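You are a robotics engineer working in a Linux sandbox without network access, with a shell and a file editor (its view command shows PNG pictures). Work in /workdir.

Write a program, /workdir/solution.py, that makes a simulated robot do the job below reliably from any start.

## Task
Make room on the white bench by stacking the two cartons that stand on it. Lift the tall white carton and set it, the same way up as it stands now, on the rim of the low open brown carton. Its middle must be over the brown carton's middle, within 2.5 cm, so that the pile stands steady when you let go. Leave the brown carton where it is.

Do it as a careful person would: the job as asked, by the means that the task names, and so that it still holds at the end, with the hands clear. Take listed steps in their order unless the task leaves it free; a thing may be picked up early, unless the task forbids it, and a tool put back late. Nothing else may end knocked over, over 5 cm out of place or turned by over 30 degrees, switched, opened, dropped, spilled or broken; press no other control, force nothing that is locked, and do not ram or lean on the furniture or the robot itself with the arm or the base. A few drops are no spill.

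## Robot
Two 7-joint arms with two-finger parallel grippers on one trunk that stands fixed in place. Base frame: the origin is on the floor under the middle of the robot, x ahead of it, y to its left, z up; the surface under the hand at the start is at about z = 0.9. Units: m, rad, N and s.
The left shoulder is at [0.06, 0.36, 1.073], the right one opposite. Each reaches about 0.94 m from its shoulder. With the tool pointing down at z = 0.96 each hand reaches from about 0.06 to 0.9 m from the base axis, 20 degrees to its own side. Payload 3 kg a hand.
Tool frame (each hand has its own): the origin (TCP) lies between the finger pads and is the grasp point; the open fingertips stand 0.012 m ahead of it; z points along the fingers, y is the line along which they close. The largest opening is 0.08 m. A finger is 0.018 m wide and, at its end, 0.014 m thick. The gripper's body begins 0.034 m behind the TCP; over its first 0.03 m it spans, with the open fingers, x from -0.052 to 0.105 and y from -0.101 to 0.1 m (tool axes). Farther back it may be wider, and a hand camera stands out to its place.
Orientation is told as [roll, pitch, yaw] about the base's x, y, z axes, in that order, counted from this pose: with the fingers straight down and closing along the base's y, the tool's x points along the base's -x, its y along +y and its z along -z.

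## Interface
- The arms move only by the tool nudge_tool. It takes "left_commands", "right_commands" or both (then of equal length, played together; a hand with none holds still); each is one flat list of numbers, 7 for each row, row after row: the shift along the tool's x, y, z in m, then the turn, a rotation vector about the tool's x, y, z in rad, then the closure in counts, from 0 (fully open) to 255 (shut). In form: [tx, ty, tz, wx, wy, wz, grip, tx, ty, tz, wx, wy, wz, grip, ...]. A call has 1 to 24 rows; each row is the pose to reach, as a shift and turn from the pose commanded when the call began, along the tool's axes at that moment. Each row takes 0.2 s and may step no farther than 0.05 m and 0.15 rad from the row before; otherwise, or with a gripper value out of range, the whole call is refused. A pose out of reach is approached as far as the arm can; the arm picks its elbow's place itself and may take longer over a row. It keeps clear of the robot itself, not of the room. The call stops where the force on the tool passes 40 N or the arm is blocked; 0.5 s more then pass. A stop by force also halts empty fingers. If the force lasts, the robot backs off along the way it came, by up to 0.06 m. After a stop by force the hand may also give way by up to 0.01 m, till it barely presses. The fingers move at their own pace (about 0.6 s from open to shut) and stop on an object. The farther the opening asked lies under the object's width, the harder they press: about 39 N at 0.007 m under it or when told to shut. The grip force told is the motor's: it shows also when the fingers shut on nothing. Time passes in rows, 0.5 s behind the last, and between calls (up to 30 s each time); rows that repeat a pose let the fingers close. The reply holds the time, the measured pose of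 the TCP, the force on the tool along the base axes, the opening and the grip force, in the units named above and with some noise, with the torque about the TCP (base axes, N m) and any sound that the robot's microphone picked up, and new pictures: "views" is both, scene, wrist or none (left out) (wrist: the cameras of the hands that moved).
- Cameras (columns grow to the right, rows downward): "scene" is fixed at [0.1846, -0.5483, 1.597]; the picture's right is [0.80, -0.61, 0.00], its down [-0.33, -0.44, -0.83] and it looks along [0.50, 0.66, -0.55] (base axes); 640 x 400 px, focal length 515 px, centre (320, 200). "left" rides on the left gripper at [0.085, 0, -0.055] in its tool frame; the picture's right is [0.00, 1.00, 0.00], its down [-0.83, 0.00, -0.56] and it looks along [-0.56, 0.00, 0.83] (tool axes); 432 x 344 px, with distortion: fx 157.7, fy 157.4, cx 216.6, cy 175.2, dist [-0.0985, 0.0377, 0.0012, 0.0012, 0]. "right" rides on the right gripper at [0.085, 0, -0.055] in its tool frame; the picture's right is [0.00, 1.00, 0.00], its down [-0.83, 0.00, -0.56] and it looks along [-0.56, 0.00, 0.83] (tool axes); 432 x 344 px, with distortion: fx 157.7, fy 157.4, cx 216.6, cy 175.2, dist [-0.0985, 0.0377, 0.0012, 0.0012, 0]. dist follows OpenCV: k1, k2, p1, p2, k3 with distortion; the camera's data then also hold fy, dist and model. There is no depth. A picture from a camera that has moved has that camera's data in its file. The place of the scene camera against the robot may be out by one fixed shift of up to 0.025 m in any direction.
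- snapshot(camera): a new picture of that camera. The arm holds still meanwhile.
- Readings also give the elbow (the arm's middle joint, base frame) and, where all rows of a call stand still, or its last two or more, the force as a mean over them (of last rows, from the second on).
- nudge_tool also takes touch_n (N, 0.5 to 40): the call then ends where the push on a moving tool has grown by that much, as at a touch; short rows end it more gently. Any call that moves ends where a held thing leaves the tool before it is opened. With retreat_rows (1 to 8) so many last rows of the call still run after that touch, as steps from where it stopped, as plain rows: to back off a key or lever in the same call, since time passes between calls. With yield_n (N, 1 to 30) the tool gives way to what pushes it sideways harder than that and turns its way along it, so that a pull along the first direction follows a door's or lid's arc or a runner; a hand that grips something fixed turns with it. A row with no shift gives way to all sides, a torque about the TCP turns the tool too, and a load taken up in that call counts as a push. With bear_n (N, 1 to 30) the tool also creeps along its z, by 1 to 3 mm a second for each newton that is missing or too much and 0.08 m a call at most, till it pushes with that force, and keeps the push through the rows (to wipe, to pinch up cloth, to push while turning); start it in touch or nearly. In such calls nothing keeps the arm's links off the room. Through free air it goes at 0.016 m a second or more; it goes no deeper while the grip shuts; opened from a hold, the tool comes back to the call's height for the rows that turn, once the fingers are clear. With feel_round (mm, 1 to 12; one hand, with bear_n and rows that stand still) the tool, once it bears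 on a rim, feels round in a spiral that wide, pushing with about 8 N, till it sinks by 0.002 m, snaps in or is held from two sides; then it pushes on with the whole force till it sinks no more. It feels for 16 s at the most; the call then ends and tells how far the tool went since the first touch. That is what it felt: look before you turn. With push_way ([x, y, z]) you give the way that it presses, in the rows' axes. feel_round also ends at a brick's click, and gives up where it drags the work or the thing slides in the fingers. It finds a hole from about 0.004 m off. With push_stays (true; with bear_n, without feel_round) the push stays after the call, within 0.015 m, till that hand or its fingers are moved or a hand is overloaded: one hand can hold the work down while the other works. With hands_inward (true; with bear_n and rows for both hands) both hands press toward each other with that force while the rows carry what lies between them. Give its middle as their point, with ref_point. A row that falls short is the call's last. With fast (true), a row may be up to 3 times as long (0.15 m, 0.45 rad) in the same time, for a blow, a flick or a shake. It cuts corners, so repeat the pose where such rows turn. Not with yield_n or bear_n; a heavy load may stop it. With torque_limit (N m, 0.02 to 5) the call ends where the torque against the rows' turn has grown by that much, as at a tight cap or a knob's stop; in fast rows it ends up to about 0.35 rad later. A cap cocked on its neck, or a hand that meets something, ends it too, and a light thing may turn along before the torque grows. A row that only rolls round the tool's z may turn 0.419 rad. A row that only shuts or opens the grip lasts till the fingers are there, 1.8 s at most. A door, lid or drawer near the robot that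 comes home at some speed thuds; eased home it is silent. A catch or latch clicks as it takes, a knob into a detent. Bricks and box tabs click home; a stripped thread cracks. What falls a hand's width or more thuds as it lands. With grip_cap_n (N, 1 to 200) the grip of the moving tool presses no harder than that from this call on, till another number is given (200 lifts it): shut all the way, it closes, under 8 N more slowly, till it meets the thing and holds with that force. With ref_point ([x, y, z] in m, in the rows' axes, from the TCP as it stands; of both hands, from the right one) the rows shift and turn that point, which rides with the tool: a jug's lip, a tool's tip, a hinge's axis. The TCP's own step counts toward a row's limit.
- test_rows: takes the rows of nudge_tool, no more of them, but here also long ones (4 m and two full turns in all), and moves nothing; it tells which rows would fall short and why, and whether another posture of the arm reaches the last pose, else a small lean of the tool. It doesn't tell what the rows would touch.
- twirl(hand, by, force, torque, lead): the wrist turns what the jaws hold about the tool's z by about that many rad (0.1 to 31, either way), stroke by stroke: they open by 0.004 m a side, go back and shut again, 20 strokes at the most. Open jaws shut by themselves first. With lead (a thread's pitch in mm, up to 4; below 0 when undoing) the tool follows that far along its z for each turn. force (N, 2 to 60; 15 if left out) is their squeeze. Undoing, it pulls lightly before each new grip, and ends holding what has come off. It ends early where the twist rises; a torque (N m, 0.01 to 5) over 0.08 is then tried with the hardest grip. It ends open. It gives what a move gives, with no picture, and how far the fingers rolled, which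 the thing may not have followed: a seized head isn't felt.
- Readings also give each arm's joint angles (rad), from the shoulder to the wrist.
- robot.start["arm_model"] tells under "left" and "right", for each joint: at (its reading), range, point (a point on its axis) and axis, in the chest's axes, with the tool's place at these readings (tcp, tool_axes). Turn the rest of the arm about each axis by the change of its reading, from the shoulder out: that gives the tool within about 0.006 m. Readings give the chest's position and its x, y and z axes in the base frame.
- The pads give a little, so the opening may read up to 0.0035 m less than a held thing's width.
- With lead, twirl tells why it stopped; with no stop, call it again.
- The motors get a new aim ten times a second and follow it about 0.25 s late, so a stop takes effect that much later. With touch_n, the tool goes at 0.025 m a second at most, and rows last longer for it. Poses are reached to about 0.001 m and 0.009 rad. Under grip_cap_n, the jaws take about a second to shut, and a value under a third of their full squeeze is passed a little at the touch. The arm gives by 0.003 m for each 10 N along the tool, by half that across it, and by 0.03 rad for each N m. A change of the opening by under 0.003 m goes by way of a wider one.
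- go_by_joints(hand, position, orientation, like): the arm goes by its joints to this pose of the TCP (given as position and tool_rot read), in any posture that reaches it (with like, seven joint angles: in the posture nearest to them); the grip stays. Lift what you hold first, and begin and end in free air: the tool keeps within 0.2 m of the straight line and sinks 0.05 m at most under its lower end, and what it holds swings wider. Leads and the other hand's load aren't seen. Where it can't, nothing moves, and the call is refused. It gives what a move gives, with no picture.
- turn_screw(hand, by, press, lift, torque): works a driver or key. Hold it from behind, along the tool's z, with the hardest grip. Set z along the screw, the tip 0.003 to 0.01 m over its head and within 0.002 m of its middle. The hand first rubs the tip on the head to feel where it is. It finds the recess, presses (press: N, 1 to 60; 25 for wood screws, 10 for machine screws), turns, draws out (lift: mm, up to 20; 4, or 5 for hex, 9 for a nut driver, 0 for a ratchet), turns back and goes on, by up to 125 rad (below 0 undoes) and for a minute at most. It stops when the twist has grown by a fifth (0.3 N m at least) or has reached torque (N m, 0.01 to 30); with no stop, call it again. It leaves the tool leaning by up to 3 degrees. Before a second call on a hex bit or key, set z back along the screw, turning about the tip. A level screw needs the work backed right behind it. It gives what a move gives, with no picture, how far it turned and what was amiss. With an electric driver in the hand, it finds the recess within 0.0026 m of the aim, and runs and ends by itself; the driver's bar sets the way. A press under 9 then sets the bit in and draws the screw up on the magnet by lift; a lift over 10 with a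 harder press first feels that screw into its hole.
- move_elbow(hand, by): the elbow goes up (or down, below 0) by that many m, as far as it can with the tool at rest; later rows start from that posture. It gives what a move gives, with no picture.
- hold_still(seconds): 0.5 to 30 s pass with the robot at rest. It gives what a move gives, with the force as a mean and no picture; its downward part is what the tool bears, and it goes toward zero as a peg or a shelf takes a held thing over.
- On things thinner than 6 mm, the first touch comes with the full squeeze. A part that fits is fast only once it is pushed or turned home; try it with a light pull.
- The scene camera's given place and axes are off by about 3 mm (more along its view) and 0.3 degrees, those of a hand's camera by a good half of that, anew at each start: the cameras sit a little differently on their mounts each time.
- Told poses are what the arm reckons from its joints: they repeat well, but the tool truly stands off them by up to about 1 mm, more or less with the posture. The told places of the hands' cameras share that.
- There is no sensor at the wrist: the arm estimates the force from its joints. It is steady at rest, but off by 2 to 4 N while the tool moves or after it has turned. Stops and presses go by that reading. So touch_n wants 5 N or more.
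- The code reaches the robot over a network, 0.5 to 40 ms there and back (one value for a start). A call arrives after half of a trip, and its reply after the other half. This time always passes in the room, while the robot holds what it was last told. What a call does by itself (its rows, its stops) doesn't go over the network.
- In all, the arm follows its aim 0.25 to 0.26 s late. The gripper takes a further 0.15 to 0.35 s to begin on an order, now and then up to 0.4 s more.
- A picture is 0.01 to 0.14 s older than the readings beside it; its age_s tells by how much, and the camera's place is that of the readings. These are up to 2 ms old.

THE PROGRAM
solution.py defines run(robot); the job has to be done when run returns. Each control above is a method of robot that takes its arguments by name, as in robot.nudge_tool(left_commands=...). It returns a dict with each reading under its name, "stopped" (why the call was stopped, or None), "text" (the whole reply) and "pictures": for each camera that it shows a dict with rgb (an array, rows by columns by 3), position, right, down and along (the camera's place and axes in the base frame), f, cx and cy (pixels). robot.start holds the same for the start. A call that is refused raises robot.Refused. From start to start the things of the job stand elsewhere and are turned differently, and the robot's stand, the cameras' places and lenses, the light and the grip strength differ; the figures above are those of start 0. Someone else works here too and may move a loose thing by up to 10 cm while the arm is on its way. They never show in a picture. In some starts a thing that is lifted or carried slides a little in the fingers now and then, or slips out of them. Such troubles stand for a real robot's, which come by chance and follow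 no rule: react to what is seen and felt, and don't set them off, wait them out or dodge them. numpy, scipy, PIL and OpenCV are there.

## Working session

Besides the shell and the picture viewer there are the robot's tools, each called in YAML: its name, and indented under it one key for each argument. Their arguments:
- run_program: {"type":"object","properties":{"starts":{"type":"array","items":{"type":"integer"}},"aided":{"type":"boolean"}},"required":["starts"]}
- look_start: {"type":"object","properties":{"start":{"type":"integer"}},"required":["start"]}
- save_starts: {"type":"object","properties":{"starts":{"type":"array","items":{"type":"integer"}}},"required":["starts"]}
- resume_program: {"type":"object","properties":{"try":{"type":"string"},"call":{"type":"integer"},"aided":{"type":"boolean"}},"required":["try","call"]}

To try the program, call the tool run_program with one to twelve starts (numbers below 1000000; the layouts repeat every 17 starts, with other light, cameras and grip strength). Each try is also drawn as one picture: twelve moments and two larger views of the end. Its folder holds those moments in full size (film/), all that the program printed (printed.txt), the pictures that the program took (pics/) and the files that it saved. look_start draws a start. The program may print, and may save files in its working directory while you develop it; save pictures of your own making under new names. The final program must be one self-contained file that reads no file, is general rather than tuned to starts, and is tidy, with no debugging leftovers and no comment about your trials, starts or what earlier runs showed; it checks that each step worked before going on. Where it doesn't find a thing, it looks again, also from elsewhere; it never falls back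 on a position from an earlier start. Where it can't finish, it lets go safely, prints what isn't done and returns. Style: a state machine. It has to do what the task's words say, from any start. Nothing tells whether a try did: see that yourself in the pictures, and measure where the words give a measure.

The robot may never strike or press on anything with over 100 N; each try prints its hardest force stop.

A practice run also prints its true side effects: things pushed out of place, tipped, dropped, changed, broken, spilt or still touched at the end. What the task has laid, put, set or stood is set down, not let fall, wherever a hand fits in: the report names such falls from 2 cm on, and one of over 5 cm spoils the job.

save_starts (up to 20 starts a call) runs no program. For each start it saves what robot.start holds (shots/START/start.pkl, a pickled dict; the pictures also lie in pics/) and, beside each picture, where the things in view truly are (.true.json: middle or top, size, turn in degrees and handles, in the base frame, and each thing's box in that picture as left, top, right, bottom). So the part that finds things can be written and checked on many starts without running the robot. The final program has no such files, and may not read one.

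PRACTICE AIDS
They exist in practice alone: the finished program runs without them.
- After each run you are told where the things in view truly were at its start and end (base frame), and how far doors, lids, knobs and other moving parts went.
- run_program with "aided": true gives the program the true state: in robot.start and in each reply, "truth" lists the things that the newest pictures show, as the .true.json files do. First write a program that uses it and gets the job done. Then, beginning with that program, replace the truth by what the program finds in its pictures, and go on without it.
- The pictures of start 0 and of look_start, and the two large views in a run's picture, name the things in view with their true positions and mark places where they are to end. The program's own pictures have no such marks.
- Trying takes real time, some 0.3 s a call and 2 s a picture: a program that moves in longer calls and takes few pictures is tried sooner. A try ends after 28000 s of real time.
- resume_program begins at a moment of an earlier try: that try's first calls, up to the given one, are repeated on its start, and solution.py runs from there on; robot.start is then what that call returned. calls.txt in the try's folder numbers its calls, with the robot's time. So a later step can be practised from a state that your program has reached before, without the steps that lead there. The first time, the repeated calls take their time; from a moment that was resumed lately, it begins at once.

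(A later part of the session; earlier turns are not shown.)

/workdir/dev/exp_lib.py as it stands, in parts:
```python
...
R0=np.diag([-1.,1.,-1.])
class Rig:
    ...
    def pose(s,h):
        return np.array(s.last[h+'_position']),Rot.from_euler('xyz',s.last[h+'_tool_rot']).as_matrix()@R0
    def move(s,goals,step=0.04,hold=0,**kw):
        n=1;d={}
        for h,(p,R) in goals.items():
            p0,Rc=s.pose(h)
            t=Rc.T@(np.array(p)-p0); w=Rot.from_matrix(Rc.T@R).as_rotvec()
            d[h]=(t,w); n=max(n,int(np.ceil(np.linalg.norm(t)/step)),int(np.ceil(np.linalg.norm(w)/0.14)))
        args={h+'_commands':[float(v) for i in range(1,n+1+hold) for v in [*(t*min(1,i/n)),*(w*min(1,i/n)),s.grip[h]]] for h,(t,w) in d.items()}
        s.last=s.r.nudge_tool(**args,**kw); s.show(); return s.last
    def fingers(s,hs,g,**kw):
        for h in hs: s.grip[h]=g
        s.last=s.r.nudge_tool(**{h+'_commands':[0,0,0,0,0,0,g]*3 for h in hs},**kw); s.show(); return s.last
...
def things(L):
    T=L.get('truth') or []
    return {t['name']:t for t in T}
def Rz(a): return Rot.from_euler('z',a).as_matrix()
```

View /workdir/runs/003_start1/film.png

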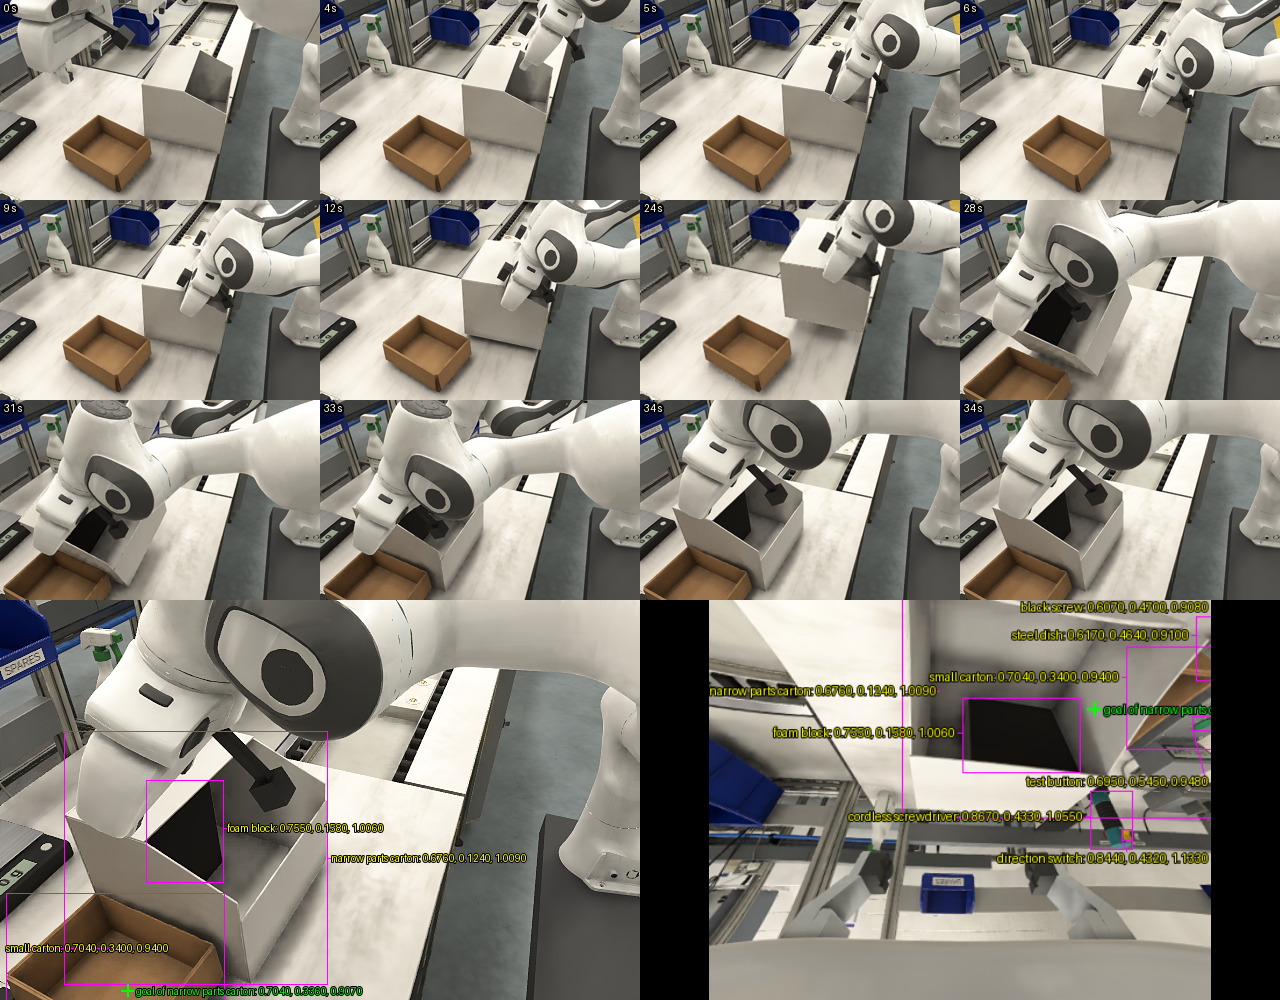

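```bash
cd /workdir; cat runs/003_start1/calls.txt | head -9; cat dev/exp_lib.py > solution.py; cat >> solution.py <<'EOF'
def brief(L):
    w=things(L).get('narrow parts carton',{})
    print(L['clock'],L['stopped'],L['left_position'][2],L['right_position'][2],L['left_wrist_force'],L['right_wrist_force'],L['left_grip_width'],L['right_grip_width'],L['left_gripper_force'],L['right_gripper_force'],w.get('centre'),w.get('tilt'),w.get('foot_top_z'))
def run(robot):
    g=Rig(robot); g.grip={'left':255,'right':255}; g.show=lambda:brief(g.last)
    P={h:g.pose(h) for h in g.grip}
    for i in range(1,15):
        g.move({h:(P[h][0]+[0,0,.01*i],P[h][1]) for h in P},views='scene')
    for i in range(6):
        g.move({h:(P[h][0]+[0.0,0.03*(i%2),.14],P[h][1]) for h in P},step=0.005,views='scene')
EOF
```

```text
1 1.3 s nudge_tool
2 3.6 s nudge_tool
3 4.9 s nudge_tool
4 6.3 s nudge_tool
5 8.8 s nudge_tool
6 10.4 s hold_still
7 12.3 s nudge_tool
8 15.9 s hold_still
9 18.8 s nudge_tool
```

resume_program:
  try: "003_start1"
  call: 8
  aided: true

```text
start 1: the program ran to its end; ended at 36 s after 20 calls; force stops 0; side effects: parts carton is still touched; picture: runs/004_start1/film.png
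truly, at the start (base frame, m): narrow parts carton middle [0.478, -0.086, 1.009], turned 95.0 degrees; small carton middle [0.656, 0.181, 0.94], turned -12.0 degrees; foam block middle [0.547, -0.08, 1.006], turned 95.0 degrees; cordless screwdriver middle [0.867, 0.433, 1.055], turned -90.0 degrees; conveyor roller middle [0.733, -0.31, 0.881], turned to 0.0 degrees (shut 0.0, open 360.0); conveyor roller middle [0.491, -0.31, 0.881], turned to 0.0 degrees (shut 0.0, open 360.0); steel dish middle [0.625, 0.425, 0.91], turned -90.0 degrees; conveyor roller middle [0.733, -0.361, 0.881], turned to 0.0 degrees (shut 0.0, open 360.0); conveyor roller middle [0.491, -0.361, 0.881], turned to 0.0 degrees (shut 0.0, open 360.0)
truly, at the end (base frame, m): narrow parts carton middle [0.478, -0.062, 1.16], turned 94.0 degrees; small carton middle [0.656, 0.181, 0.94], turned -12.0 degrees; foam block middle [0.547, -0.06, 1.155], turned 94.0 degrees; conveyor roller middle [0.491, -0.31, 0.881], turned to 0.0 degrees (shut 0.0, open 360.0); conveyor roller middle [0.491, -0.361, 0.881], turned to 0.0 degrees (shut 0.0, open 360.0); conveyor roller middle [0.491, -0.412, 0.881], turned to 0.0 degrees (shut 0.0, open 360.0)
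truly, parts that move: conveyor roller turns from 0 (shut) to 360 (open) degrees: 0 at the start, 0 to 0 on the way, 0 at the end; conveyor roller turns from 0 (shut) to 360 (open) degrees: 0 at the start, 0 to 0 on the way, 0 at the end; conveyor roller turns from 0 (shut) to 360 (open) degrees: 0 at the start, 0 to 0 on the way, 0 at the end; conveyor roller turns from 0 (shut) to 360 (open) degrees: 0 at the start, 0 to 0 on the way, 0 at the end; conveyor roller turns from 0 (shut) to 360 (open) degrees: 0 at the start, 0 to 0 on the way, 0 at the end; conveyor roller turns from 0 (shut) to 360 (open) degrees: 0 at the start, 0 to 0 on the way, 0 at the end; conveyor roller turns from 0 (shut) to 360 (open) degrees: 0 at the start, 0 to 0 on the way, 0 at the end; conveyor roller turns from 0 (shut) to 360 (open) degrees: 0 at the start, 0 to 0 on the way, 0 at the end
16.6 None 1.1156 1.1162 [-2.8, 0.3, -3.7] [2.0, -0.5, -3.4] 0.0029 0.0029 20.8 21.2 [0.477, -0.087, 1.038] 0 [0.929, 1.148]
17.4 None 1.1257 1.1256 [-1.4, 1.1, -0.5] [-0.1, -2.8, -5.6] 0.0041 0.0041 19.9 20.7 [0.479, -0.093, 1.039] 4 [0.92, 1.158]
18.1 None 1.1354 1.1349 [-0.6, 3.5, -0.6] [-1.1, -4.5, -6.6] 0.0036 0.0043 20.1 21.0 [0.477, -0.092, 1.048] 4 [0.929, 1.168]
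18.8 None 1.1458 1.1473 [-0.2, 3.7, 0.9] [-0.3, -4.2, -6.9] 0.0041 0.0043 20.8 20.9 [0.477, -0.093, 1.06] 5 [0.939, 1.18]
19.6 None 1.1554 1.1567 [0.3, 5.4, -0.4] [0.3, -5.4, -7.1] 0.0041 0.0043 21.0 21.0 [0.478, -0.093, 1.069] 5 [0.948, 1.19]
20.3 None 1.1647 1.1653 [-0.8, 3.6, -0.6] [-0.1, -4.9, -6.5] 0.0043 0.0043 20.7 20.8 [0.477, -0.093, 1.078] 5 [0.957, 1.198]
21.1 None 1.1754 1.1766 [-1.0, 6.3, 0.3] [0.7, -3.8, -6.1] 0.0043 0.0043 21.0 20.4 [0.478, -0.093, 1.089] 5 [0.968, 1.21]
21.8 None 1.1848 1.1857 [-0.1, 7.5, 0.4] [1.3, -6.4, -7.3] 0.0043 0.0043 20.9 21.3 [0.478, -0.093, 1.098] 5 [0.978, 1.219]
22.5 None 1.1957 1.1966 [0.5, 7.2, 0.8] [0.6, -6.9, -6.5] 0.0041 0.0043 20.3 20.8 [0.478, -0.093, 1.109] 5 [0.988, 1.23]
23.3 None 1.2052 1.2063 [-1.3, 8.9, -0.1] [2.2, -8.8, -7.5] 0.0038 0.0041 21.0 21.0 [0.479, -0.093, 1.12] 4 [0.999, 1.241]
24.0 None 1.2159 1.2158 [-2.5, 7.5, 0.1] [1.6, -8.3, -6.5] 0.0041 0.0041 20.9 21.3 [0.479, -0.091, 1.13] 4 [1.009, 1.25]
24.8 None 1.2247 1.2269 [-2.0, 10.7, -0.2] [0.3, -9.7, -5.8] 0.0038 0.0043 20.8 21.2 [0.479, -0.093, 1.14] 5 [1.018, 1.262]
25.5 None 1.2353 1.236 [-2.1, 9.8, 0.0] [0.0, -8.5, -5.5] 0.0038 0.0041 21.2 20.8 [0.478, -0.092, 1.15] 4 [1.027, 1.272]
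26.2 None 1.2451 1.2458 [-2.9, 10.9, -1.1] [-0.2, -8.9, -6.3] 0.0038 0.0041 21.0 20.9 [0.478, -0.093, 1.159] 5 [1.037, 1.282]
27.0 None 1.2453 1.2468 [-2.5, 10.9, -0.3] [0.1, -9.6, -6.1] 0.0041 0.0041 21.3 21.1 [0.478, -0.092, 1.16] 5 [1.037, 1.283]
28.7 None 1.2452 1.2468 [-1.5, 10.0, -0.1] [-0.7, -10.9, -6.9] 0.0038 0.0041 20.8 21.2 [0.479, -0.062, 1.16] 5 [1.038, 1.282]
30.6 None 1.2455 1.2456 [-2.3, 11.0, 0.4] [-1.2, -10.3, -6.7] 0.0038 0.0038 21.1 20.5 [0.478, -0.091, 1.16] 4 [1.038, 1.281]
32.4 None 1.246 1.2459 [-1.3, 11.4, -1.1] [-0.5, -11.7, -6.4] 0.0038 0.0038 21.5 20.5 [0.478, -0.062, 1.16] 5 [1.037, 1.282]
34.1 None 1.2445 1.2463 [-1.6, 10.3, 0.0] [-0.2, -8.3, -6.6] 0.0041 0.0041 20.8 20.2 [0.478, -0.092, 1.159] 5 [1.036, 1.282]
35.9 None 1.2456 1.2464 [-3.0, 12.7, 0.4] [1.3, -13.4, -6.6] 0.0038 0.0041 21.0 21.6 [0.478, -0.062, 1.16] 4 [1.038, 1.282]
```

```bash
cd /workdir; cat dev/exp_lib.py > solution.py; cat >> solution.py <<'EOF'
import time
def run(robot):
    g=Rig(robot)
    T=things(robot.start); w=T['narrow parts carton']; b=T['small carton']
    C=Rz(np.radians(w['yaw'])); c=np.array([*w['centre'][:2],0.9])
    for tau in (0,25):
      tau=np.radians(tau)
      for sl in (1,-1):
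        for fl,fr in ((1,1),(1,-1),(-1,1),(-1,-1)):
            args={}
            for h,s,f in (('left',sl,fl),('right',-sl,fr)):
                R=C@Rot.from_euler('x',-tau).as_matrix()@Rz(-f*np.pi/2)@R0
                P=c+C@[s*0.131,0.015,0.19]
                d=np.array([*b['centre'][:2],0.98])-c
                p0,Rc=g.pose(h); rows=[]
                for off in ([0,0,.14],[0,0,0],[0,0,.12],d+[0,0,.04],d):
                    rows+=[*(Rc.T@(P+off-p0)),*Rot.from_matrix(Rc.T@R).as_rotvec(),0]
                args[h+'_commands']=[float(v) for v in rows]
            t=time.time()
            r=robot.test_rows(**args)
            print(round(tau,2),sl,fl,fr,'%.1f s'%(time.time()-t),{k:v for k,v in r.items() if k not in('pictures',)} )
    print(robot.snapshot(camera='left').keys())
    print(robot.snapshot(camera='left')['text'])
    print(robot.hold_still(seconds=0.5)['text'])
EOF
python3 -c "
import cv2,numpy as np
ims=[cv2.resize(cv2.imread(f'runs/003_start1/pics/{i:03d}_{c}.png'),None,fx=1,fy=1) for c in ('left','right') for i in (3,7,9,11)]
cv2.imwrite('pics/m.png',np.vstack([np.hstack(ims[:4]),np.hstack(ims[4:])]))"
```

```text
[ WARN:0@0.036] global loadsave.cpp:275 findDecoder imread_('runs/003_start1/pics/011_left.png'): can't open/read file: check file path/integrity
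Traceback (most recent call last):
  File "<string>", line 3, in <module>
    ims=[cv2.resize(cv2.imread(f'runs/003_start1/pics/{i:03d}_{c}.png'),None,fx=1,fy=1) for c in ('left','right') for i in (3,7,9,11)]
         ~~~~~~~~~~^^^^^^^^^^^^^^^^^^^^^^^^^^^^^^^^^^^^^^^^^^^^^^^^^^^^^^^^^^^^^^^^^^^^
cv2.error: OpenCV(4.12.0) /io/opencv/modules/imgproc/src/resize.cpp:4208: error: (-215:Assertion failed) !ssize.empty() in function 'resize'
```

run_program:
  starts: [4]
  aided: true

```text
start 4: the program ran to its end; ended at 2 s after 19 calls; force stops 0; side effects: none; picture: runs/005_start4/film.png
truly, at the start (base frame, m): narrow parts carton middle [0.575, -0.144, 1.009], turned -3.0 degrees; small carton middle [0.528, 0.111, 0.94], turned -4.0 degrees; foam block middle [0.571, -0.213, 1.006], turned -3.0 degrees; direction switch middle [0.794, 0.332, 1.133], turned to -12.0 degrees (shut -12.0, open 12.0); conveyor roller middle [0.441, -0.41, 0.881], turned to 0.0 degrees (shut 0.0, open 360.0); conveyor roller middle [0.441, -0.461, 0.881], turned to 0.0 degrees (shut 0.0, open 360.0); cordless screwdriver middle [0.817, 0.333, 1.055], turned -90.0 degrees; test button middle [0.645, 0.445, 0.948], slid to -0.0 (shut 0.0, open 0.003)
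truly, at the end (base frame, m): narrow parts carton middle [0.575, -0.144, 1.009], turned -3.0 degrees; small carton middle [0.528, 0.111, 0.94], turned -4.0 degrees; foam block middle [0.571, -0.213, 1.006], turned -3.0 degrees; direction switch middle [0.794, 0.332, 1.133], turned to -12.0 degrees (shut -12.0, open 12.0); conveyor roller middle [0.441, -0.41, 0.881], turned to 0.0 degrees (shut 0.0, open 360.0); conveyor roller middle [0.441, -0.461, 0.881], turned to 0.0 degrees (shut 0.0, open 360.0); cordless screwdriver middle [0.817, 0.333, 1.055], turned -90.0 degrees; test button middle [0.645, 0.445, 0.948], slid to -0.0 (shut 0.0, open 0.003)
truly, parts that move: direction switch turns from -12 (shut) to 12 (open) degrees: -12 at the start, -12 to -12 on the way, -12 at the end; conveyor roller turns from 0 (shut) to 360 (open) degrees: 0 at the start, 0 to 0 on the way, 0 at the end; conveyor roller turns from 0 (shut) to 360 (open) degrees: 0 at the start, 0 to 0 on the way, 0 at the end; test button slides from 0 (shut) to 3 (open) mm: -0 at the start, -0 to -0 on the way, -0 at the end
, 'left hand would fall short': 'row 1 (row 1: the arm would meet the other arm; short by 0.052 m and 0.244 rad; another posture of the arm reaches the last pose)', 'right hand would fall short': 'row 1, 4, 5 (row 1: the arm would meet the other arm; short by 0.043 m and 0.227 rad; no clear posture reaches the last pose from here)', 'truth': [{'name': 'narrow parts carton', 'centre': [0.575, -0.144, 1.009], 'size': [0.265, 0.25, 0.218], 'yaw': -3.0, 'tilt': 0, 'foot_top_z': [0.9, 1.118]}, {'name': 'small carton', 'centre': [0.528, 0.111, 0.94], 'size': [0.217, 0.158, 0.08], 'yaw': -4.0, 'tilt': 0, 'foot_top_z': [0.9, 0.98]}, {'name': 'foam block', 'centre': [0.571, -0.213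, 1.006], 'size': [0.18, 0.088, 0.206], 'yaw': -3.0, 'tilt': 0, 'foot_top_z': [0.903, 1.109]}, {'name': 'direction switch', 'centre': [0.794, 0.332, 1.133], 'moves': 'turns', 'axis': [0.0, -1.0, -0.01], 'pivot': [0.797, 0.332, 1.132], 'now': -12.0, 'shut_open': [-12.0, 12.0]}, {'name': 'conveyor roller', 'centre': [0.441, -0.41, 0.881], 'moves': 'turns', 'axis': [1.0, 0.0, 0.0], 'pivot': [0.441, -0.41, 0.881], 'now': 0.0, 'shut_open': [0.0, 360.0]}, {'name': 'conveyor roller', 'centre': [0.441, -0.461, 0.881], 'moves': 'turns', 'axis': [1.0, 0.0, 0.0], 'pivot': [0.441, -0.461, 0.881], 'now': 0.0, 'shut_open': [0.0, 360.0]}, {'name': 'cordless screwdriver', 'centre': [0.817, 0.333, 1.055], 'size': [0.038, 0.038, 0.195], 'yaw': -90.0, 'tilt': 1, 'foot_top_z': [0.956, 1.153], 'handles': [[0.817, 0.333, 1.077]]}, {'name': 'test button', 'centre': [0.645, 0.445, 0.948], 'moves': 'slides', 'axis': [0.0, 0.0, -1.0], 'now': -0.0, 'shut_open': [0.0, 0.003]}]}
dict_keys(['stopped', 'text', 'taken', 'truth', 'pictures'])
taken
clock: 1.8
left_position: [0.4722, 0.2094, 1.2781]
left_tool_rot: [0.0, 0.0, 0.002]
left_wrist_force: [0.4, -0.3, 2.6]
left_mean force: [0.38, -0.39, 2.55]
left_moment: [0.04, 0.07, 0.08]
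left_grip_width: 0.0799
left_gripper_force: 0.1
left_joint angles: [0.162, -0.36, 0.148, 1.913, 0.052, 1.585, 0.304]
left_elbow: [0.0238, 0.3541, 1.3981]
right_position: [0.4464, -0.2589, 1.2551]
right_tool_rot: [0.0, 0.0, 0.0]
right_wrist_force: [-0.3, -0.4, 0.3]
right_mean force: [-0.42, -0.26, 0.46]
right_moment: [0.02, -0.04, -0.05]
right_grip_width: 0.0799
right_gripper_force: 0.0
right_joint angles: [0.094, -0.492, 0.12, 2.087, 0.058, 1.543, 0.199]
right_elbow: [-0.0179, -0.357, 1.39]
chest position: [-0.0001, -0.0, 1.0729]
chest axes: [[1.0, 0.0, 0.0], [0.0, 1.0, 0.0], [0.0, 0.0, 1.0]]
```

View /workdir/pics/m.png

```text
The path /workdir/pics/m.png does not exist. Please provide a valid path.
```

```bash
cd /workdir; sed -e "s/'truth'.*//" -e "s/'text': '[^']*', //" runs/005_start4/printed.txt | head -16 | cut -c1-460; head -1 runs/005_start4/printed.txt | cut -c1-700; cat runs/005_start4/calls.txt | head -3
python3 -c "
import cv2,numpy as np
ims=[cv2.resize(cv2.imread(f'runs/003_start1/pics/{i:03d}_{c}.png'),None,fx=1,fy=1) for c in ('left','right') for i in (3,7,9,14)]
cv2.imwrite('pics/m.png',np.vstack([np.hstack(ims[:4]),np.hstack(ims[4:])]))"; ls runs/003_start1/pics | grep png | tr '\n' ' '
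```

```text
0.0 1 1 1 2.2 s {'stopped': None, 'left hand would fall short': 'row 1, 2, 3, 4 (row 1: the arm is stretched; short by 0.122 m and 0.471 rad; another posture of the arm reaches the last pose)', 'right hand would fall short': 'row 4, 5 (row 4: the arm would meet the other arm; short by 0.258 m and 0.0 rad; no clear posture reaches the last pose from here; it does with the tool turned by [0.262, -0.017, 0.0] rad about the base axes)', 
0.0 1 1 -1 2.7 s {'stopped': None, 'left hand would fall short': 'row 1, 2, 3, 4 (row 1: the arm is stretched; short by 0.122 m and 0.471 rad; another posture of the arm reaches the last pose)', 'right hand would fall short': 'row 4, 5 (row 4: the arm would meet the other arm; short by 0.255 m and 0.0 rad; no clear posture reaches the last pose from here; it does with the tool turned by [0.262, -0.017, 0.0] rad about the base axes)', 
0.0 1 -1 1 2.5 s {'stopped': None, 'left hand would fall short': 'row 1, 2, 3, 4 (row 1: the arm is stretched; short by 0.122 m and 0.436 rad; another posture of the arm reaches the last pose)', 'right hand would fall short': 'row 4, 5 (row 4: the arm would meet the other arm; short by 0.258 m and 0.0 rad; no clear posture reaches the last pose from here; it does with the tool turned by [0.262, -0.017, 0.0] rad about the base axes)', 
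0.0 1 -1 -1 2.6 s {'stopped': None, 'left hand would fall short': 'row 1, 2, 3, 4 (row 1: the arm is stretched; short by 0.122 m and 0.436 rad; another posture of the arm reaches the last pose)', 'right hand would fall short': 'row 4, 5 (row 4: the arm would meet the other arm; short by 0.255 m and 0.0 rad; no clear posture reaches the last pose from here; it does with the tool turned by [0.262, -0.017, 0.0] rad about the base axes)', 
0.0 -1 1 1 2.6 s {'stopped': None, 'left hand would fall short': 'row 1, 2 (row 1: the arm would meet the other arm; short by 0.053 m and 0.244 rad; another posture of the arm reaches the last pose)', 'right hand would fall short': 'row 2, 4, 5 (row 2: the arm would meet the other arm; short by 0.111 m and 0.0 rad; no clear posture reaches the last pose from here)', 
0.0 -1 1 -1 2.2 s {'stopped': None, 'left hand would fall short': 'row 1, 2, 3 (row 1: the arm would meet the other arm; short by 0.015 m and 0.07 rad; another posture of the arm reaches the last pose)', 'right hand would fall short': 'row 4, 5 (row 4: the arm is stretched; short by 0.114 m and 0.0 rad; no clear posture reaches the last pose from here; it does with the tool turned by [0.524, -0.035, 0.0] rad about the base axes)', 
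0.0 -1 -1 1 1.6 s {'stopped': None, 'left hand would fall short': 'row 1, 2 (row 1: joint 7 at its end (1 is at the shoulder); short by 0.06 m and 0.279 rad; another posture of the arm reaches the last pose)', 'right hand would fall short': 'row 2, 4, 5 (row 2: the arm would meet the other arm; short by 0.105 m and 0.0 rad; no clear posture reaches the last pose from here)', 
0.0 -1 -1 -1 1.6 s {'stopped': None, 'right hand would fall short': 'row 4, 5 (row 4: joint 1 at its end (1 is at the shoulder); short by 0.229 m and 0.0 rad; no clear posture reaches the last pose from here; it does with the tool turned by [0.524, -0.035, 0.0] rad about the base axes)', 
0.44 1 1 1 2.7 s {'stopped': None, 'left hand would fall short': 'row 1, 2, 3 (row 1: the arm is stretched; short by 0.046 m and 0.175 rad; another posture of the arm reaches the last pose)', 'right hand would fall short': 'row 1, 2, 3 (row 1: the arm would meet the other arm; short by 0.007 m and 0.07 rad; no clear posture reaches the last pose from here; it does with the tool turned by [-0.017, -0.471, 0.227] rad about the base axes)', 
0.44 1 1 -1 2.4 s {'stopped': None, 'left hand would fall short': 'row 1, 2, 3, 4 (row 1: the arm is stretched; short by 0.046 m and 0.175 rad; another posture of the arm reaches the last pose)', 'right hand would fall short': 'row 1, 2, 3 (row 1: the arm would meet the other arm; short by 0.012 m and 0.14 rad; no clear posture reaches the last pose from here; it does with the tool turned by [-0.017, -0.471, 0.227] rad about the base axes)', 
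0.44 1 -1 1 2.4 s {'stopped': None, 'left hand would fall short': 'row 1, 2, 3, 4 (row 1: the arm is stretched; short by 0.071 m and 0.244 rad; another posture of the arm reaches the last pose)', 'right hand would fall short': 'row 2 (row 2: the arm would meet the other arm; short by 0.129 m and 0.0 rad; no clear posture reaches the last pose from here; it does with the tool turned by [-0.017, -0.471, 0.227] rad about the base axes)', 
0.44 1 -1 -1 2.5 s {'stopped': None, 'left hand would fall short': 'row 1, 2, 3, 4 (row 1: the arm is stretched; short by 0.07 m and 0.262 rad; another posture of the arm reaches the last pose)', 'right hand would fall short': 'row 2 (row 2: the arm would meet the other arm; short by 0.133 m and 0.017 rad; no clear posture reaches the last pose from here; it does with the tool turned by [-0.017, -0.471, 0.227] rad about the base axes)', 
0.44 -1 1 1 1.8 s {'stopped': None, 'left hand would fall short': 'row 1 (row 1: the arm would meet the other arm; short by 0.046 m and 0.227 rad; another posture of the arm reaches the last pose)', 'right hand would fall short': 'row 1, 4, 5 (row 1: the arm would meet the other arm; short by 0.014 m and 0.07 rad; no clear posture reaches the last pose from here)', 
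0.44 -1 1 -1 2.1 s {'stopped': None, 'left hand would fall short': 'row 1 (row 1: the arm would meet the other arm; short by 0.054 m and 0.262 rad; another posture of the arm reaches the last pose)', 'right hand would fall short': 'row 1, 4, 5 (row 1: the arm would meet the other arm; short by 0.036 m and 0.192 rad; no clear posture reaches the last pose from here)', 
0.44 -1 -1 1 1.8 s {'stopped': None, 'left hand would fall short': 'row 1 (row 1: the arm would meet the other arm; short by 0.021 m and 0.105 rad; another posture of the arm reaches the last pose)', 'right hand would fall short': 'row 1, 4, 5 (row 1: the arm would meet the other arm; short by 0.029 m and 0.157 rad; no clear posture reaches the last pose from here)', 
0.44 -1 -1 -1 2.0 s {'stopped': None, 'left hand would fall short': 'row 1 (row 1: the arm would meet the other arm; short by 0.052 m and 0.244 rad; another posture of the arm reaches the last pose)', 'right hand would fall short': 'row 1, 4, 5 (row 1: the arm would meet the other arm; short by 0.043 m and 0.227 rad; no clear posture reaches the last pose from here)', 
0.0 1 1 1 2.2 s {'stopped': None, 'text': 'left hand would fall short: row 1, 2, 3, 4 (row 1: the arm is stretched; short by 0.122 m and 0.471 rad; another posture of the arm reaches the last pose)\nright hand would fall short: row 4, 5 (row 4: the arm would meet the other arm; short by 0.258 m and 0.0 rad; no clear posture reaches the last pose from here; it does with the tool turned by [0.262, -0.017, 0.0] rad about the base axes)', 'left hand would fall short': 'row 1, 2, 3, 4 (row 1: the arm is stretched; short by 0.122 m and 0.471 rad; another posture of the arm reaches the last pose)', 'right hand would fall short': 'row 4, 5 (row 4: the arm would meet the other arm; short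 by 0.258 m a
1 0.1 s test_rows
2 0.1 s test_rows
3 0.1 s test_rows
000_left.png 000_right.png 000_scene.png 002_left.png 002_right.png 002_scene.png 003_left.png 003_right.png 003_scene.png 004_left.png 004_right.png 004_scene.png 005_left.png 005_right.png 005_scene.png 007_left.png 007_right.png 007_scene.png 009_left.png 009_right.png 009_scene.png 012_left.png 012_right.png 012_scene.png 013_left.png 013_right.png 013_scene.png 014_left.png 014_right.png 014_scene.png 015_left.png 015_right.png 015_scene.png 
```

View /workdir/pics/m.png

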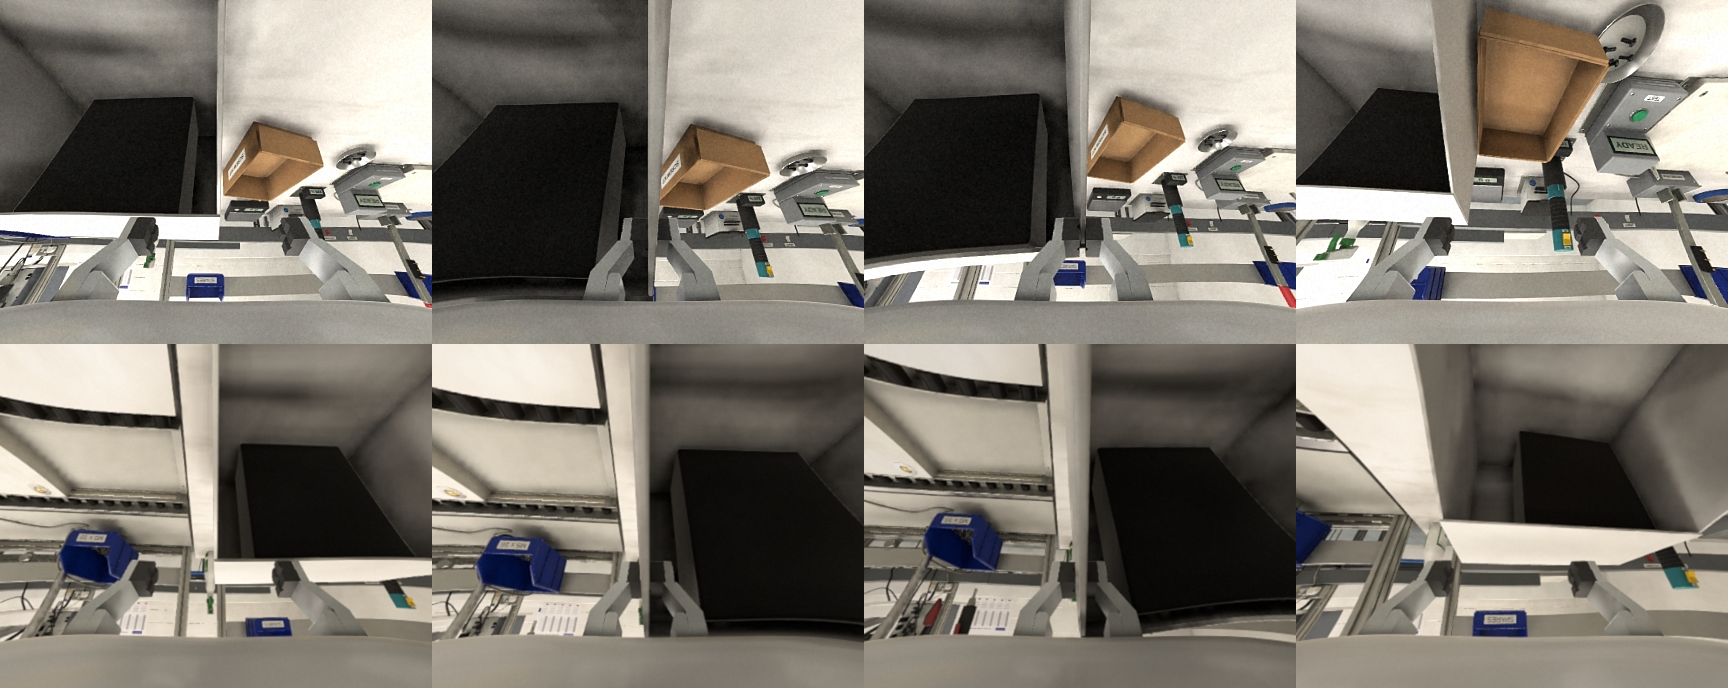

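```bash
cd /workdir; cat dev/exp_lib.py > solution.py; cat >> solution.py <<'EOF'
def brief(L,h):
    w=things(L).get('narrow parts carton',{})
    print(L['clock'],L['stopped'],L[h+'_position'],L[h+'_tool_rot'],L[h+'_wrist_force'],L[h+'_moment'],L[h+'_grip_width'],L[h+'_gripper_force'],w.get('centre'),w.get('yaw'),w.get('tilt'))
def run(robot):
    g=Rig(robot); h='left'; g.show=lambda:brief(g.last,h)
    T=things(robot.start); w=T['narrow parts carton']
    g.move({'right':([0.4,-0.5,1.35],R0),'left':(g.pose('left')[0]+[0,0,.05],R0)})
    for Pl,Rl in (([0.131,0.035,0.19],Rz(-np.pi/2)@R0),([0,0.1235,0.105],Rz(np.pi)@R0)):
        w=things(g.last)['narrow parts carton']
        yaw=np.radians(w['yaw']); c=np.array([*w['centre'][:2],0.9])
        def at(d,a,**kw):
            C=Rz(yaw+a); print('   want',(c+d).round(3),round(np.degrees(yaw+a)))
            return g.move({h:(c+d+C@Pl,C@Rl)},**kw)
        z=np.zeros(3)
        at([0,0,1.27-.9-Pl[2]],0); at(z,0,step=.03); g.fingers([h],255)
        for a in (-10,-20,-30,-20,-10,0,10,20,0): at(z,np.radians(a),step=.008,views='scene' if a==0 else 'none')
        for d in ([.05,0,0],[.05,-.05,0],[.05,0,0],[0.05,0,0.004]): at(np.array(d),0,step=.01)
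        for a in (-15,-30,0): at(np.array([.05,0,.004]),np.radians(a),step=.008)
        at(np.array([.05,0,.0]),0,step=.008)
        g.fingers([h],0); at([0.05,0,1.27-.9-Pl[2]],0,views='scene')
EOF
```

```text
(no output)
```

run_program:
  starts: [1]
  aided: true

```text
start 1: the program ran to its end; ended at 71 s after 45 calls; force stops 0; side effects: parts carton was dragged, not carried; picture: runs/006_start1/film.png
truly, at the start (base frame, m): narrow parts carton middle [0.478, -0.086, 1.009], turned 95.0 degrees; small carton middle [0.656, 0.181, 0.94], turned -12.0 degrees; foam block middle [0.547, -0.08, 1.006], turned 95.0 degrees; cordless screwdriver middle [0.867, 0.433, 1.055], turned -90.0 degrees; conveyor roller middle [0.733, -0.31, 0.881], turned to 0.0 degrees (shut 0.0, open 360.0); conveyor roller middle [0.491, -0.31, 0.881], turned to 0.0 degrees (shut 0.0, open 360.0); steel dish middle [0.625, 0.425, 0.91], turned -90.0 degrees; conveyor roller middle [0.733, -0.361, 0.881], turned to 0.0 degrees (shut 0.0, open 360.0); conveyor roller middle [0.491, -0.361, 0.881], turned to 0.0 degrees (shut 0.0, open 360.0)
truly, at the end (base frame, m): narrow parts carton middle [0.58, -0.087, 1.009], turned 95.0 degrees; small carton middle [0.656, 0.181, 0.94], turned -12.0 degrees; foam block middle [0.649, -0.081, 1.006], turned 95.0 degrees; conveyor roller middle [0.491, -0.31, 0.881], turned to 0.0 degrees (shut 0.0, open 360.0)
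truly, parts that move: conveyor roller turns from 0 (shut) to 360 (open) degrees: 0 at the start, 0 to 0 on the way, 0 at the end; conveyor roller turns from 0 (shut) to 360 (open) degrees: 0 at the start, 0 to 0 on the way, 0 at the end; conveyor roller turns from 0 (shut) to 360 (open) degrees: 0 at the start, 0 to 0 on the way, 0 at the end; conveyor roller turns from 0 (shut) to 360 (open) degrees: 0 at the start, 0 to 0 on the way, 0 at the end; conveyor roller turns from 0 (shut) to 360 (open) degrees: 0 at the start, 0 to 0 on the way, 0 at the end; conveyor roller turns from 0 (shut) to 360 (open) degrees: 0 at the start, 0 to 0 on the way, 0 at the end; conveyor roller turns from 0 (shut) to 360 (open) degrees: 0 at the start, 0 to 0 on the way, 0 at the end; conveyor roller turns from 0 (shut) to 360 (open) degrees: 0 at the start, 0 to 0 on the way, 0 at the end
] 85
49.5 None [0.4057, -0.0759, 1.0051] [0.002, 0.0, -1.653] [3.4, 0.7, 0.6] [0.17, 0.52, -0.83] 0.0029 20.5 [0.529, -0.087, 1.009] 85.0 0
   want [ 0.529 -0.086  0.9  ] 95
50.6 None [0.4067, -0.0959, 1.0048] [0.0, 0.0, -1.489] [1.8, 2.6, 0.9] [-0.28, 0.45, -0.85] 0.0029 20.9 [0.53, -0.087, 1.009] 95.0 0
   want [ 0.529 -0.086  0.9  ] 105
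51.7 None [0.4101, -0.1182, 1.0048] [0.0, -0.002, -1.31] [2.8, 1.3, -0.2] [0.04, 0.39, -0.69] 0.0029 20.9 [0.53, -0.087, 1.009] 105.0 0
   want [ 0.529 -0.086  0.9  ] 115
52.9 None [0.4167, -0.1379, 1.0053] [-0.002, 0.002, -1.133] [2.5, 1.3, -0.2] [-0.17, 0.38, -0.76] 0.0029 20.1 [0.529, -0.087, 1.009] 115.0 0
   want [ 0.529 -0.086  0.9  ] 95
54.6 None [0.4059, -0.0968, 1.0053] [-0.001, -0.003, -1.464] [2.4, 2.0, 0.2] [-0.21, 0.38, -0.4] 0.0029 21.3 [0.529, -0.084, 1.009] 96.0 0
   want [ 0.579 -0.086  0.9  ] 95
56.3 None [0.4553, -0.0976, 1.005] [0.002, 0.002, -1.494] [2.4, 0.7, 0.4] [0.12, 0.68, -0.54] 0.0029 21.1 [0.579, -0.089, 1.009] 94.0 0
   want [ 0.579 -0.136  0.9  ] 95
57.9 None [0.4566, -0.1467, 1.0051] [0.0, 0.003, -1.475] [3.9, 2.3, -0.1] [0.1, 0.68, -0.33] 0.0029 21.2 [0.58, -0.135, 1.009] 96.0 0
   want [ 0.579 -0.086  0.9  ] 95
59.5 None [0.4559, -0.0969, 1.005] [0.0, -0.005, -1.499] [2.6, 1.4, 1.4] [-0.02, 0.29, -0.87] 0.0029 20.9 [0.58, -0.089, 1.009] 94.0 0
   want [ 0.579 -0.086  0.904] 95
60.3 None [0.4556, -0.0965, 1.008] [-0.005, -0.002, -1.485] [2.8, 1.4, -4.2] [-0.06, 0.6, -0.9] 0.0029 20.8 [0.579, -0.087, 1.011] 95.0 1
   want [ 0.579 -0.086  0.904] 80
61.9 None [0.4579, -0.0644, 1.0109] [0.0, 0.004, -1.733] [3.1, 3.2, -3.8] [-0.33, 0.87, -0.57] 0.0034 21.3 [0.58, -0.085, 1.012] 81.0 1
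   want [ 0.579 -0.086  0.904] 65
63.4 None [0.4675, -0.0344, 1.0084] [0.005, 0.005, -2.009] [2.2, 2.6, -3.1] [0.19, 0.62, -0.57] 0.0031 20.5 [0.58, -0.087, 1.011] 65.0 1
   want [ 0.579 -0.086  0.904] 95
65.5 None [0.4552, -0.0958, 1.0089] [-0.002, -0.002, -1.491] [3.6, 1.9, -4.6] [0.04, 0.82, -0.79] 0.0031 20.9 [0.579, -0.087, 1.011] 94.0 1
   want [ 0.579 -0.086  0.9  ] 95
66.3 None [0.4562, -0.0974, 1.0058] [0.004, -0.005, -1.478] [1.1, 0.8, -3.4] [0.14, 0.52, -0.65] 0.0029 21.0 [0.579, -0.087, 1.009] 95.0 0
68.9 None [0.4564, -0.0975, 1.0046] [-0.002, -0.004, -1.48] [1.4, 2.3, 1.1] [-0.12, 0.26, -0.55] 0.0799 0.1 [0.58, -0.087, 1.009] 95.0 0
   want [ 0.579 -0.086  1.165] 95
70.9 None [0.4551, -0.0971, 1.2705] [0.007, 0.003, -1.48] [2.7, 3.1, 0.2] [-0.23, 0.54, -0.62] 0.0799 0.1 [0.58, -0.087, 1.009] 95.0 0
```

```bash
cd /workdir; paste -sd' ' runs/006_start1/printed.txt | sed 's/   want/\nwant/g' | sed 's/None \[[^]]*\] \[[^]]*\]//g' | cut -c1-170
```

```text
2.8  [-0.8, 0.0, 0.2] [-0.12, -0.28, 0.12] 0.0799 0.1 [0.478, -0.086, 1.009] 95.0 0 
want [ 0.478 -0.086  1.08 ] 95 4.9  [0.5, 0.8, -1.2] [-0.09, 0.03, 0.25] 0.0799 0.2 [0.478, -0.086, 1.009] 95.0 0 
want [ 0.478 -0.086  0.9  ] 95 6.6  [0.1, -1.8, 1.9] [0.16, 0.08, 0.29] 0.0799 0.1 [0.478, -0.086, 1.009] 95.0 0 8.7  [-0.4, -0.4, 0.8] [0.11, -0.16, 0.19] 0.0029 21.0 [0
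want [ 0.478 -0.086  0.9  ] 85 9.9  [-0.7, -0.3, 2.7] [-0.05, -0.01, 0.47] 0.0034 21.5 [0.484, -0.085, 1.009] 87.0 0 
want [ 0.478 -0.086  0.9  ] 75 11.1  [-1.4, 0.0, 3.7] [-0.06, -0.39, 0.32] 0.0043 20.8 [0.489, -0.085, 1.009] 80.0 0 
want [ 0.478 -0.086  0.9  ] 65 12.4  [-2.5, 1.8, 3.9] [-0.08, 0.23, 0.38] 0.0053 21.1 [0.496, -0.088, 1.009] 73.0 0 
want [ 0.478 -0.086  0.9  ] 75 13.5  [3.8, 0.3, 6.8] [0.23, 0.35, -0.28] 0.0029 21.0 [0.477, -0.085, 1.009] 74.0 0 
want [ 0.478 -0.086  0.9  ] 85 14.8  [1.1, 0.6, 7.3] [-0.03, -0.21, -0.36] 0.0036 21.5 [0.471, -0.087, 1.009] 82.0 0 
want [ 0.478 -0.086  0.9  ] 95 16.0  [1.6, 2.0, 7.9] [-0.06, -0.25, -0.25] 0.0048 20.8 [0.465, -0.09, 1.009] 89.0 0 
want [ 0.478 -0.086  0.9  ] 105 17.3  [1.5, 1.7, 8.7] [-0.18, -0.27, -0.2] 0.0058 21.5 [0.46, -0.095, 1.009] 97.0 0 
want [ 0.478 -0.086  0.9  ] 115 18.4  [0.3, 1.9, 8.2] [0.05, 0.0, -0.07] 0.0065 20.5 [0.457, -0.1, 1.009] 104.0 0 
want [ 0.478 -0.086  0.9  ] 95 20.3  [-2.8, -2.7, 9.6] [0.07, 0.02, 0.66] 0.0036 21.2 [0.484, -0.083, 1.009] 99.0 0 
want [ 0.528 -0.086  0.9  ] 95 22.0  [-5.5, 0.0, 10.3] [0.03, 0.07, -0.14] 0.0029 21.0 [0.525, -0.087, 1.009] 94.0 0 
want [ 0.528 -0.136  0.9  ] 95 23.5  [-0.6, 3.9, 11.3] [0.05, 0.06, 0.32] 0.0029 21.1 [0.532, -0.133, 1.009] 96.0 0 
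want [ 0.528 -0.086  0.9  ] 95 25.1  [0.0, -4.0, 9.7] [-0.28, 0.26, 0.03] 0.0029 21.5 [0.525, -0.09, 1.01] 94.0 0 
want [ 0.528 -0.086  0.904] 95 25.8  [1.7, -4.7, 2.1] [0.04, -0.17, 0.05] 0.0029 20.7 [0.526, -0.086, 1.009] 95.0 0 
want [ 0.528 -0.086  0.904] 80 27.3  [1.4, -0.6, -3.8] [-0.05, -0.39, 0.28] 0.0029 20.7 [0.531, -0.083, 1.009] 81.0 0 
want [ 0.528 -0.086  0.904] 65 28.8  [0.1, 0.7, -5.3] [0.45, -0.08, -0.05] 0.0031 21.2 [0.528, -0.084, 1.011] 65.0 1 
want [ 0.528 -0.086  0.904] 95 31.5  [-1.5, 1.4, -5.3] [0.09, 0.15, -0.07] 0.0031 20.9 [0.525, -0.085, 1.012] 94.0 1 
want [ 0.528 -0.086  0.9  ] 95 32.2  [-0.3, 1.1, -3.2] [0.27, -0.09, 0.07] 0.0029 20.6 [0.528, -0.086, 1.009] 95.0 0 34.4  [-0.1, -0.3, 0.9] [-0.09, -0.11, 0.2] 0.0799 0.
want [ 0.528 -0.086  1.08 ] 95 35.9  [-0.5, -0.9, 0.2] [0.11, -0.14, 0.29] 0.0799 0.0 [0.529, -0.086, 1.009] 95.0 0 
want [ 0.529 -0.086  1.165] 95 38.8  [1.6, 1.7, -1.1] [-0.03, 0.2, -0.6] 0.0799 0.0 [0.529, -0.086, 1.009] 95.0 0 
want [ 0.529 -0.086  0.9  ] 95 41.2  [2.3, 3.0, 1.1] [-0.43, 0.34, -0.61] 0.0799 0.0 [0.529, -0.086, 1.009] 95.0 0 43.1  [3.4, 1.5, -0.7] [-0.28, 0.35, -0.66] 0.0029 21.4
want [ 0.529 -0.086  0.9  ] 85 44.2  [1.3, 2.5, 0.1] [-0.33, 0.1, -0.28] 0.0031 21.0 [0.53, -0.083, 1.009] 86.0 0 
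want [ 0.529 -0.086  0.9  ] 75 46.1  [3.3, 3.9, 0.5] [-0.42, 0.54, -0.47] 0.0029 21.2 [0.529, -0.087, 1.009] 75.0 0 
want [ 0.529 -0.086  0.9  ] 65 47.2  [4.7, 3.3, -0.8] [0.11, 0.55, -0.49] 0.0029 21.1 [0.529, -0.086, 1.009] 65.0 0 
want [ 0.529 -0.086  0.9  ] 75 48.3  [2.3, 1.6, 0.6] [0.06, 0.6, -0.9] 0.0029 20.5 [0.528, -0.09, 1.009] 74.0 0 
want [ 0.529 -0.086  0.9  ] 85 49.5  [3.4, 0.7, 0.6] [0.17, 0.52, -0.83] 0.0029 20.5 [0.529, -0.087, 1.009] 85.0 0 
want [ 0.529 -0.086  0.9  ] 95 50.6  [1.8, 2.6, 0.9] [-0.28, 0.45, -0.85] 0.0029 20.9 [0.53, -0.087, 1.009] 95.0 0 
want [ 0.529 -0.086  0.9  ] 105 51.7  [2.8, 1.3, -0.2] [0.04, 0.39, -0.69] 0.0029 20.9 [0.53, -0.087, 1.009] 105.0 0 
want [ 0.529 -0.086  0.9  ] 115 52.9  [2.5, 1.3, -0.2] [-0.17, 0.38, -0.76] 0.0029 20.1 [0.529, -0.087, 1.009] 115.0 0 
want [ 0.529 -0.086  0.9  ] 95 54.6  [2.4, 2.0, 0.2] [-0.21, 0.38, -0.4] 0.0029 21.3 [0.529, -0.084, 1.009] 96.0 0 
want [ 0.579 -0.086  0.9  ] 95 56.3  [2.4, 0.7, 0.4] [0.12, 0.68, -0.54] 0.0029 21.1 [0.579, -0.089, 1.009] 94.0 0 
want [ 0.579 -0.136  0.9  ] 95 57.9  [3.9, 2.3, -0.1] [0.1, 0.68, -0.33] 0.0029 21.2 [0.58, -0.135, 1.009] 96.0 0 
want [ 0.579 -0.086  0.9  ] 95 59.5  [2.6, 1.4, 1.4] [-0.02, 0.29, -0.87] 0.0029 20.9 [0.58, -0.089, 1.009] 94.0 0 
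want [ 0.579 -0.086  0.904] 95 60.3  [2.8, 1.4, -4.2] [-0.06, 0.6, -0.9] 0.0029 20.8 [0.579, -0.087, 1.011] 95.0 1 
want [ 0.579 -0.086  0.904] 80 61.9  [3.1, 3.2, -3.8] [-0.33, 0.87, -0.57] 0.0034 21.3 [0.58, -0.085, 1.012] 81.0 1 
want [ 0.579 -0.086  0.904] 65 63.4  [2.2, 2.6, -3.1] [0.19, 0.62, -0.57] 0.0031 20.5 [0.58, -0.087, 1.011] 65.0 1 
want [ 0.579 -0.086  0.904] 95 65.5  [3.6, 1.9, -4.6] [0.04, 0.82, -0.79] 0.0031 20.9 [0.579, -0.087, 1.011] 94.0 1 
want [ 0.579 -0.086  0.9  ] 95 66.3  [1.1, 0.8, -3.4] [0.14, 0.52, -0.65] 0.0029 21.0 [0.579, -0.087, 1.009] 95.0 0 68.9  [1.4, 2.3, 1.1] [-0.12, 0.26, -0.55] 0.0799 0.1 
want [ 0.579 -0.086  1.165] 95 70.9  [2.7, 3.1, 0.2] [-0.23, 0.54, -0.62] 0.0799 0.1 [0.58, -0.087, 1.009] 95.0 0
```

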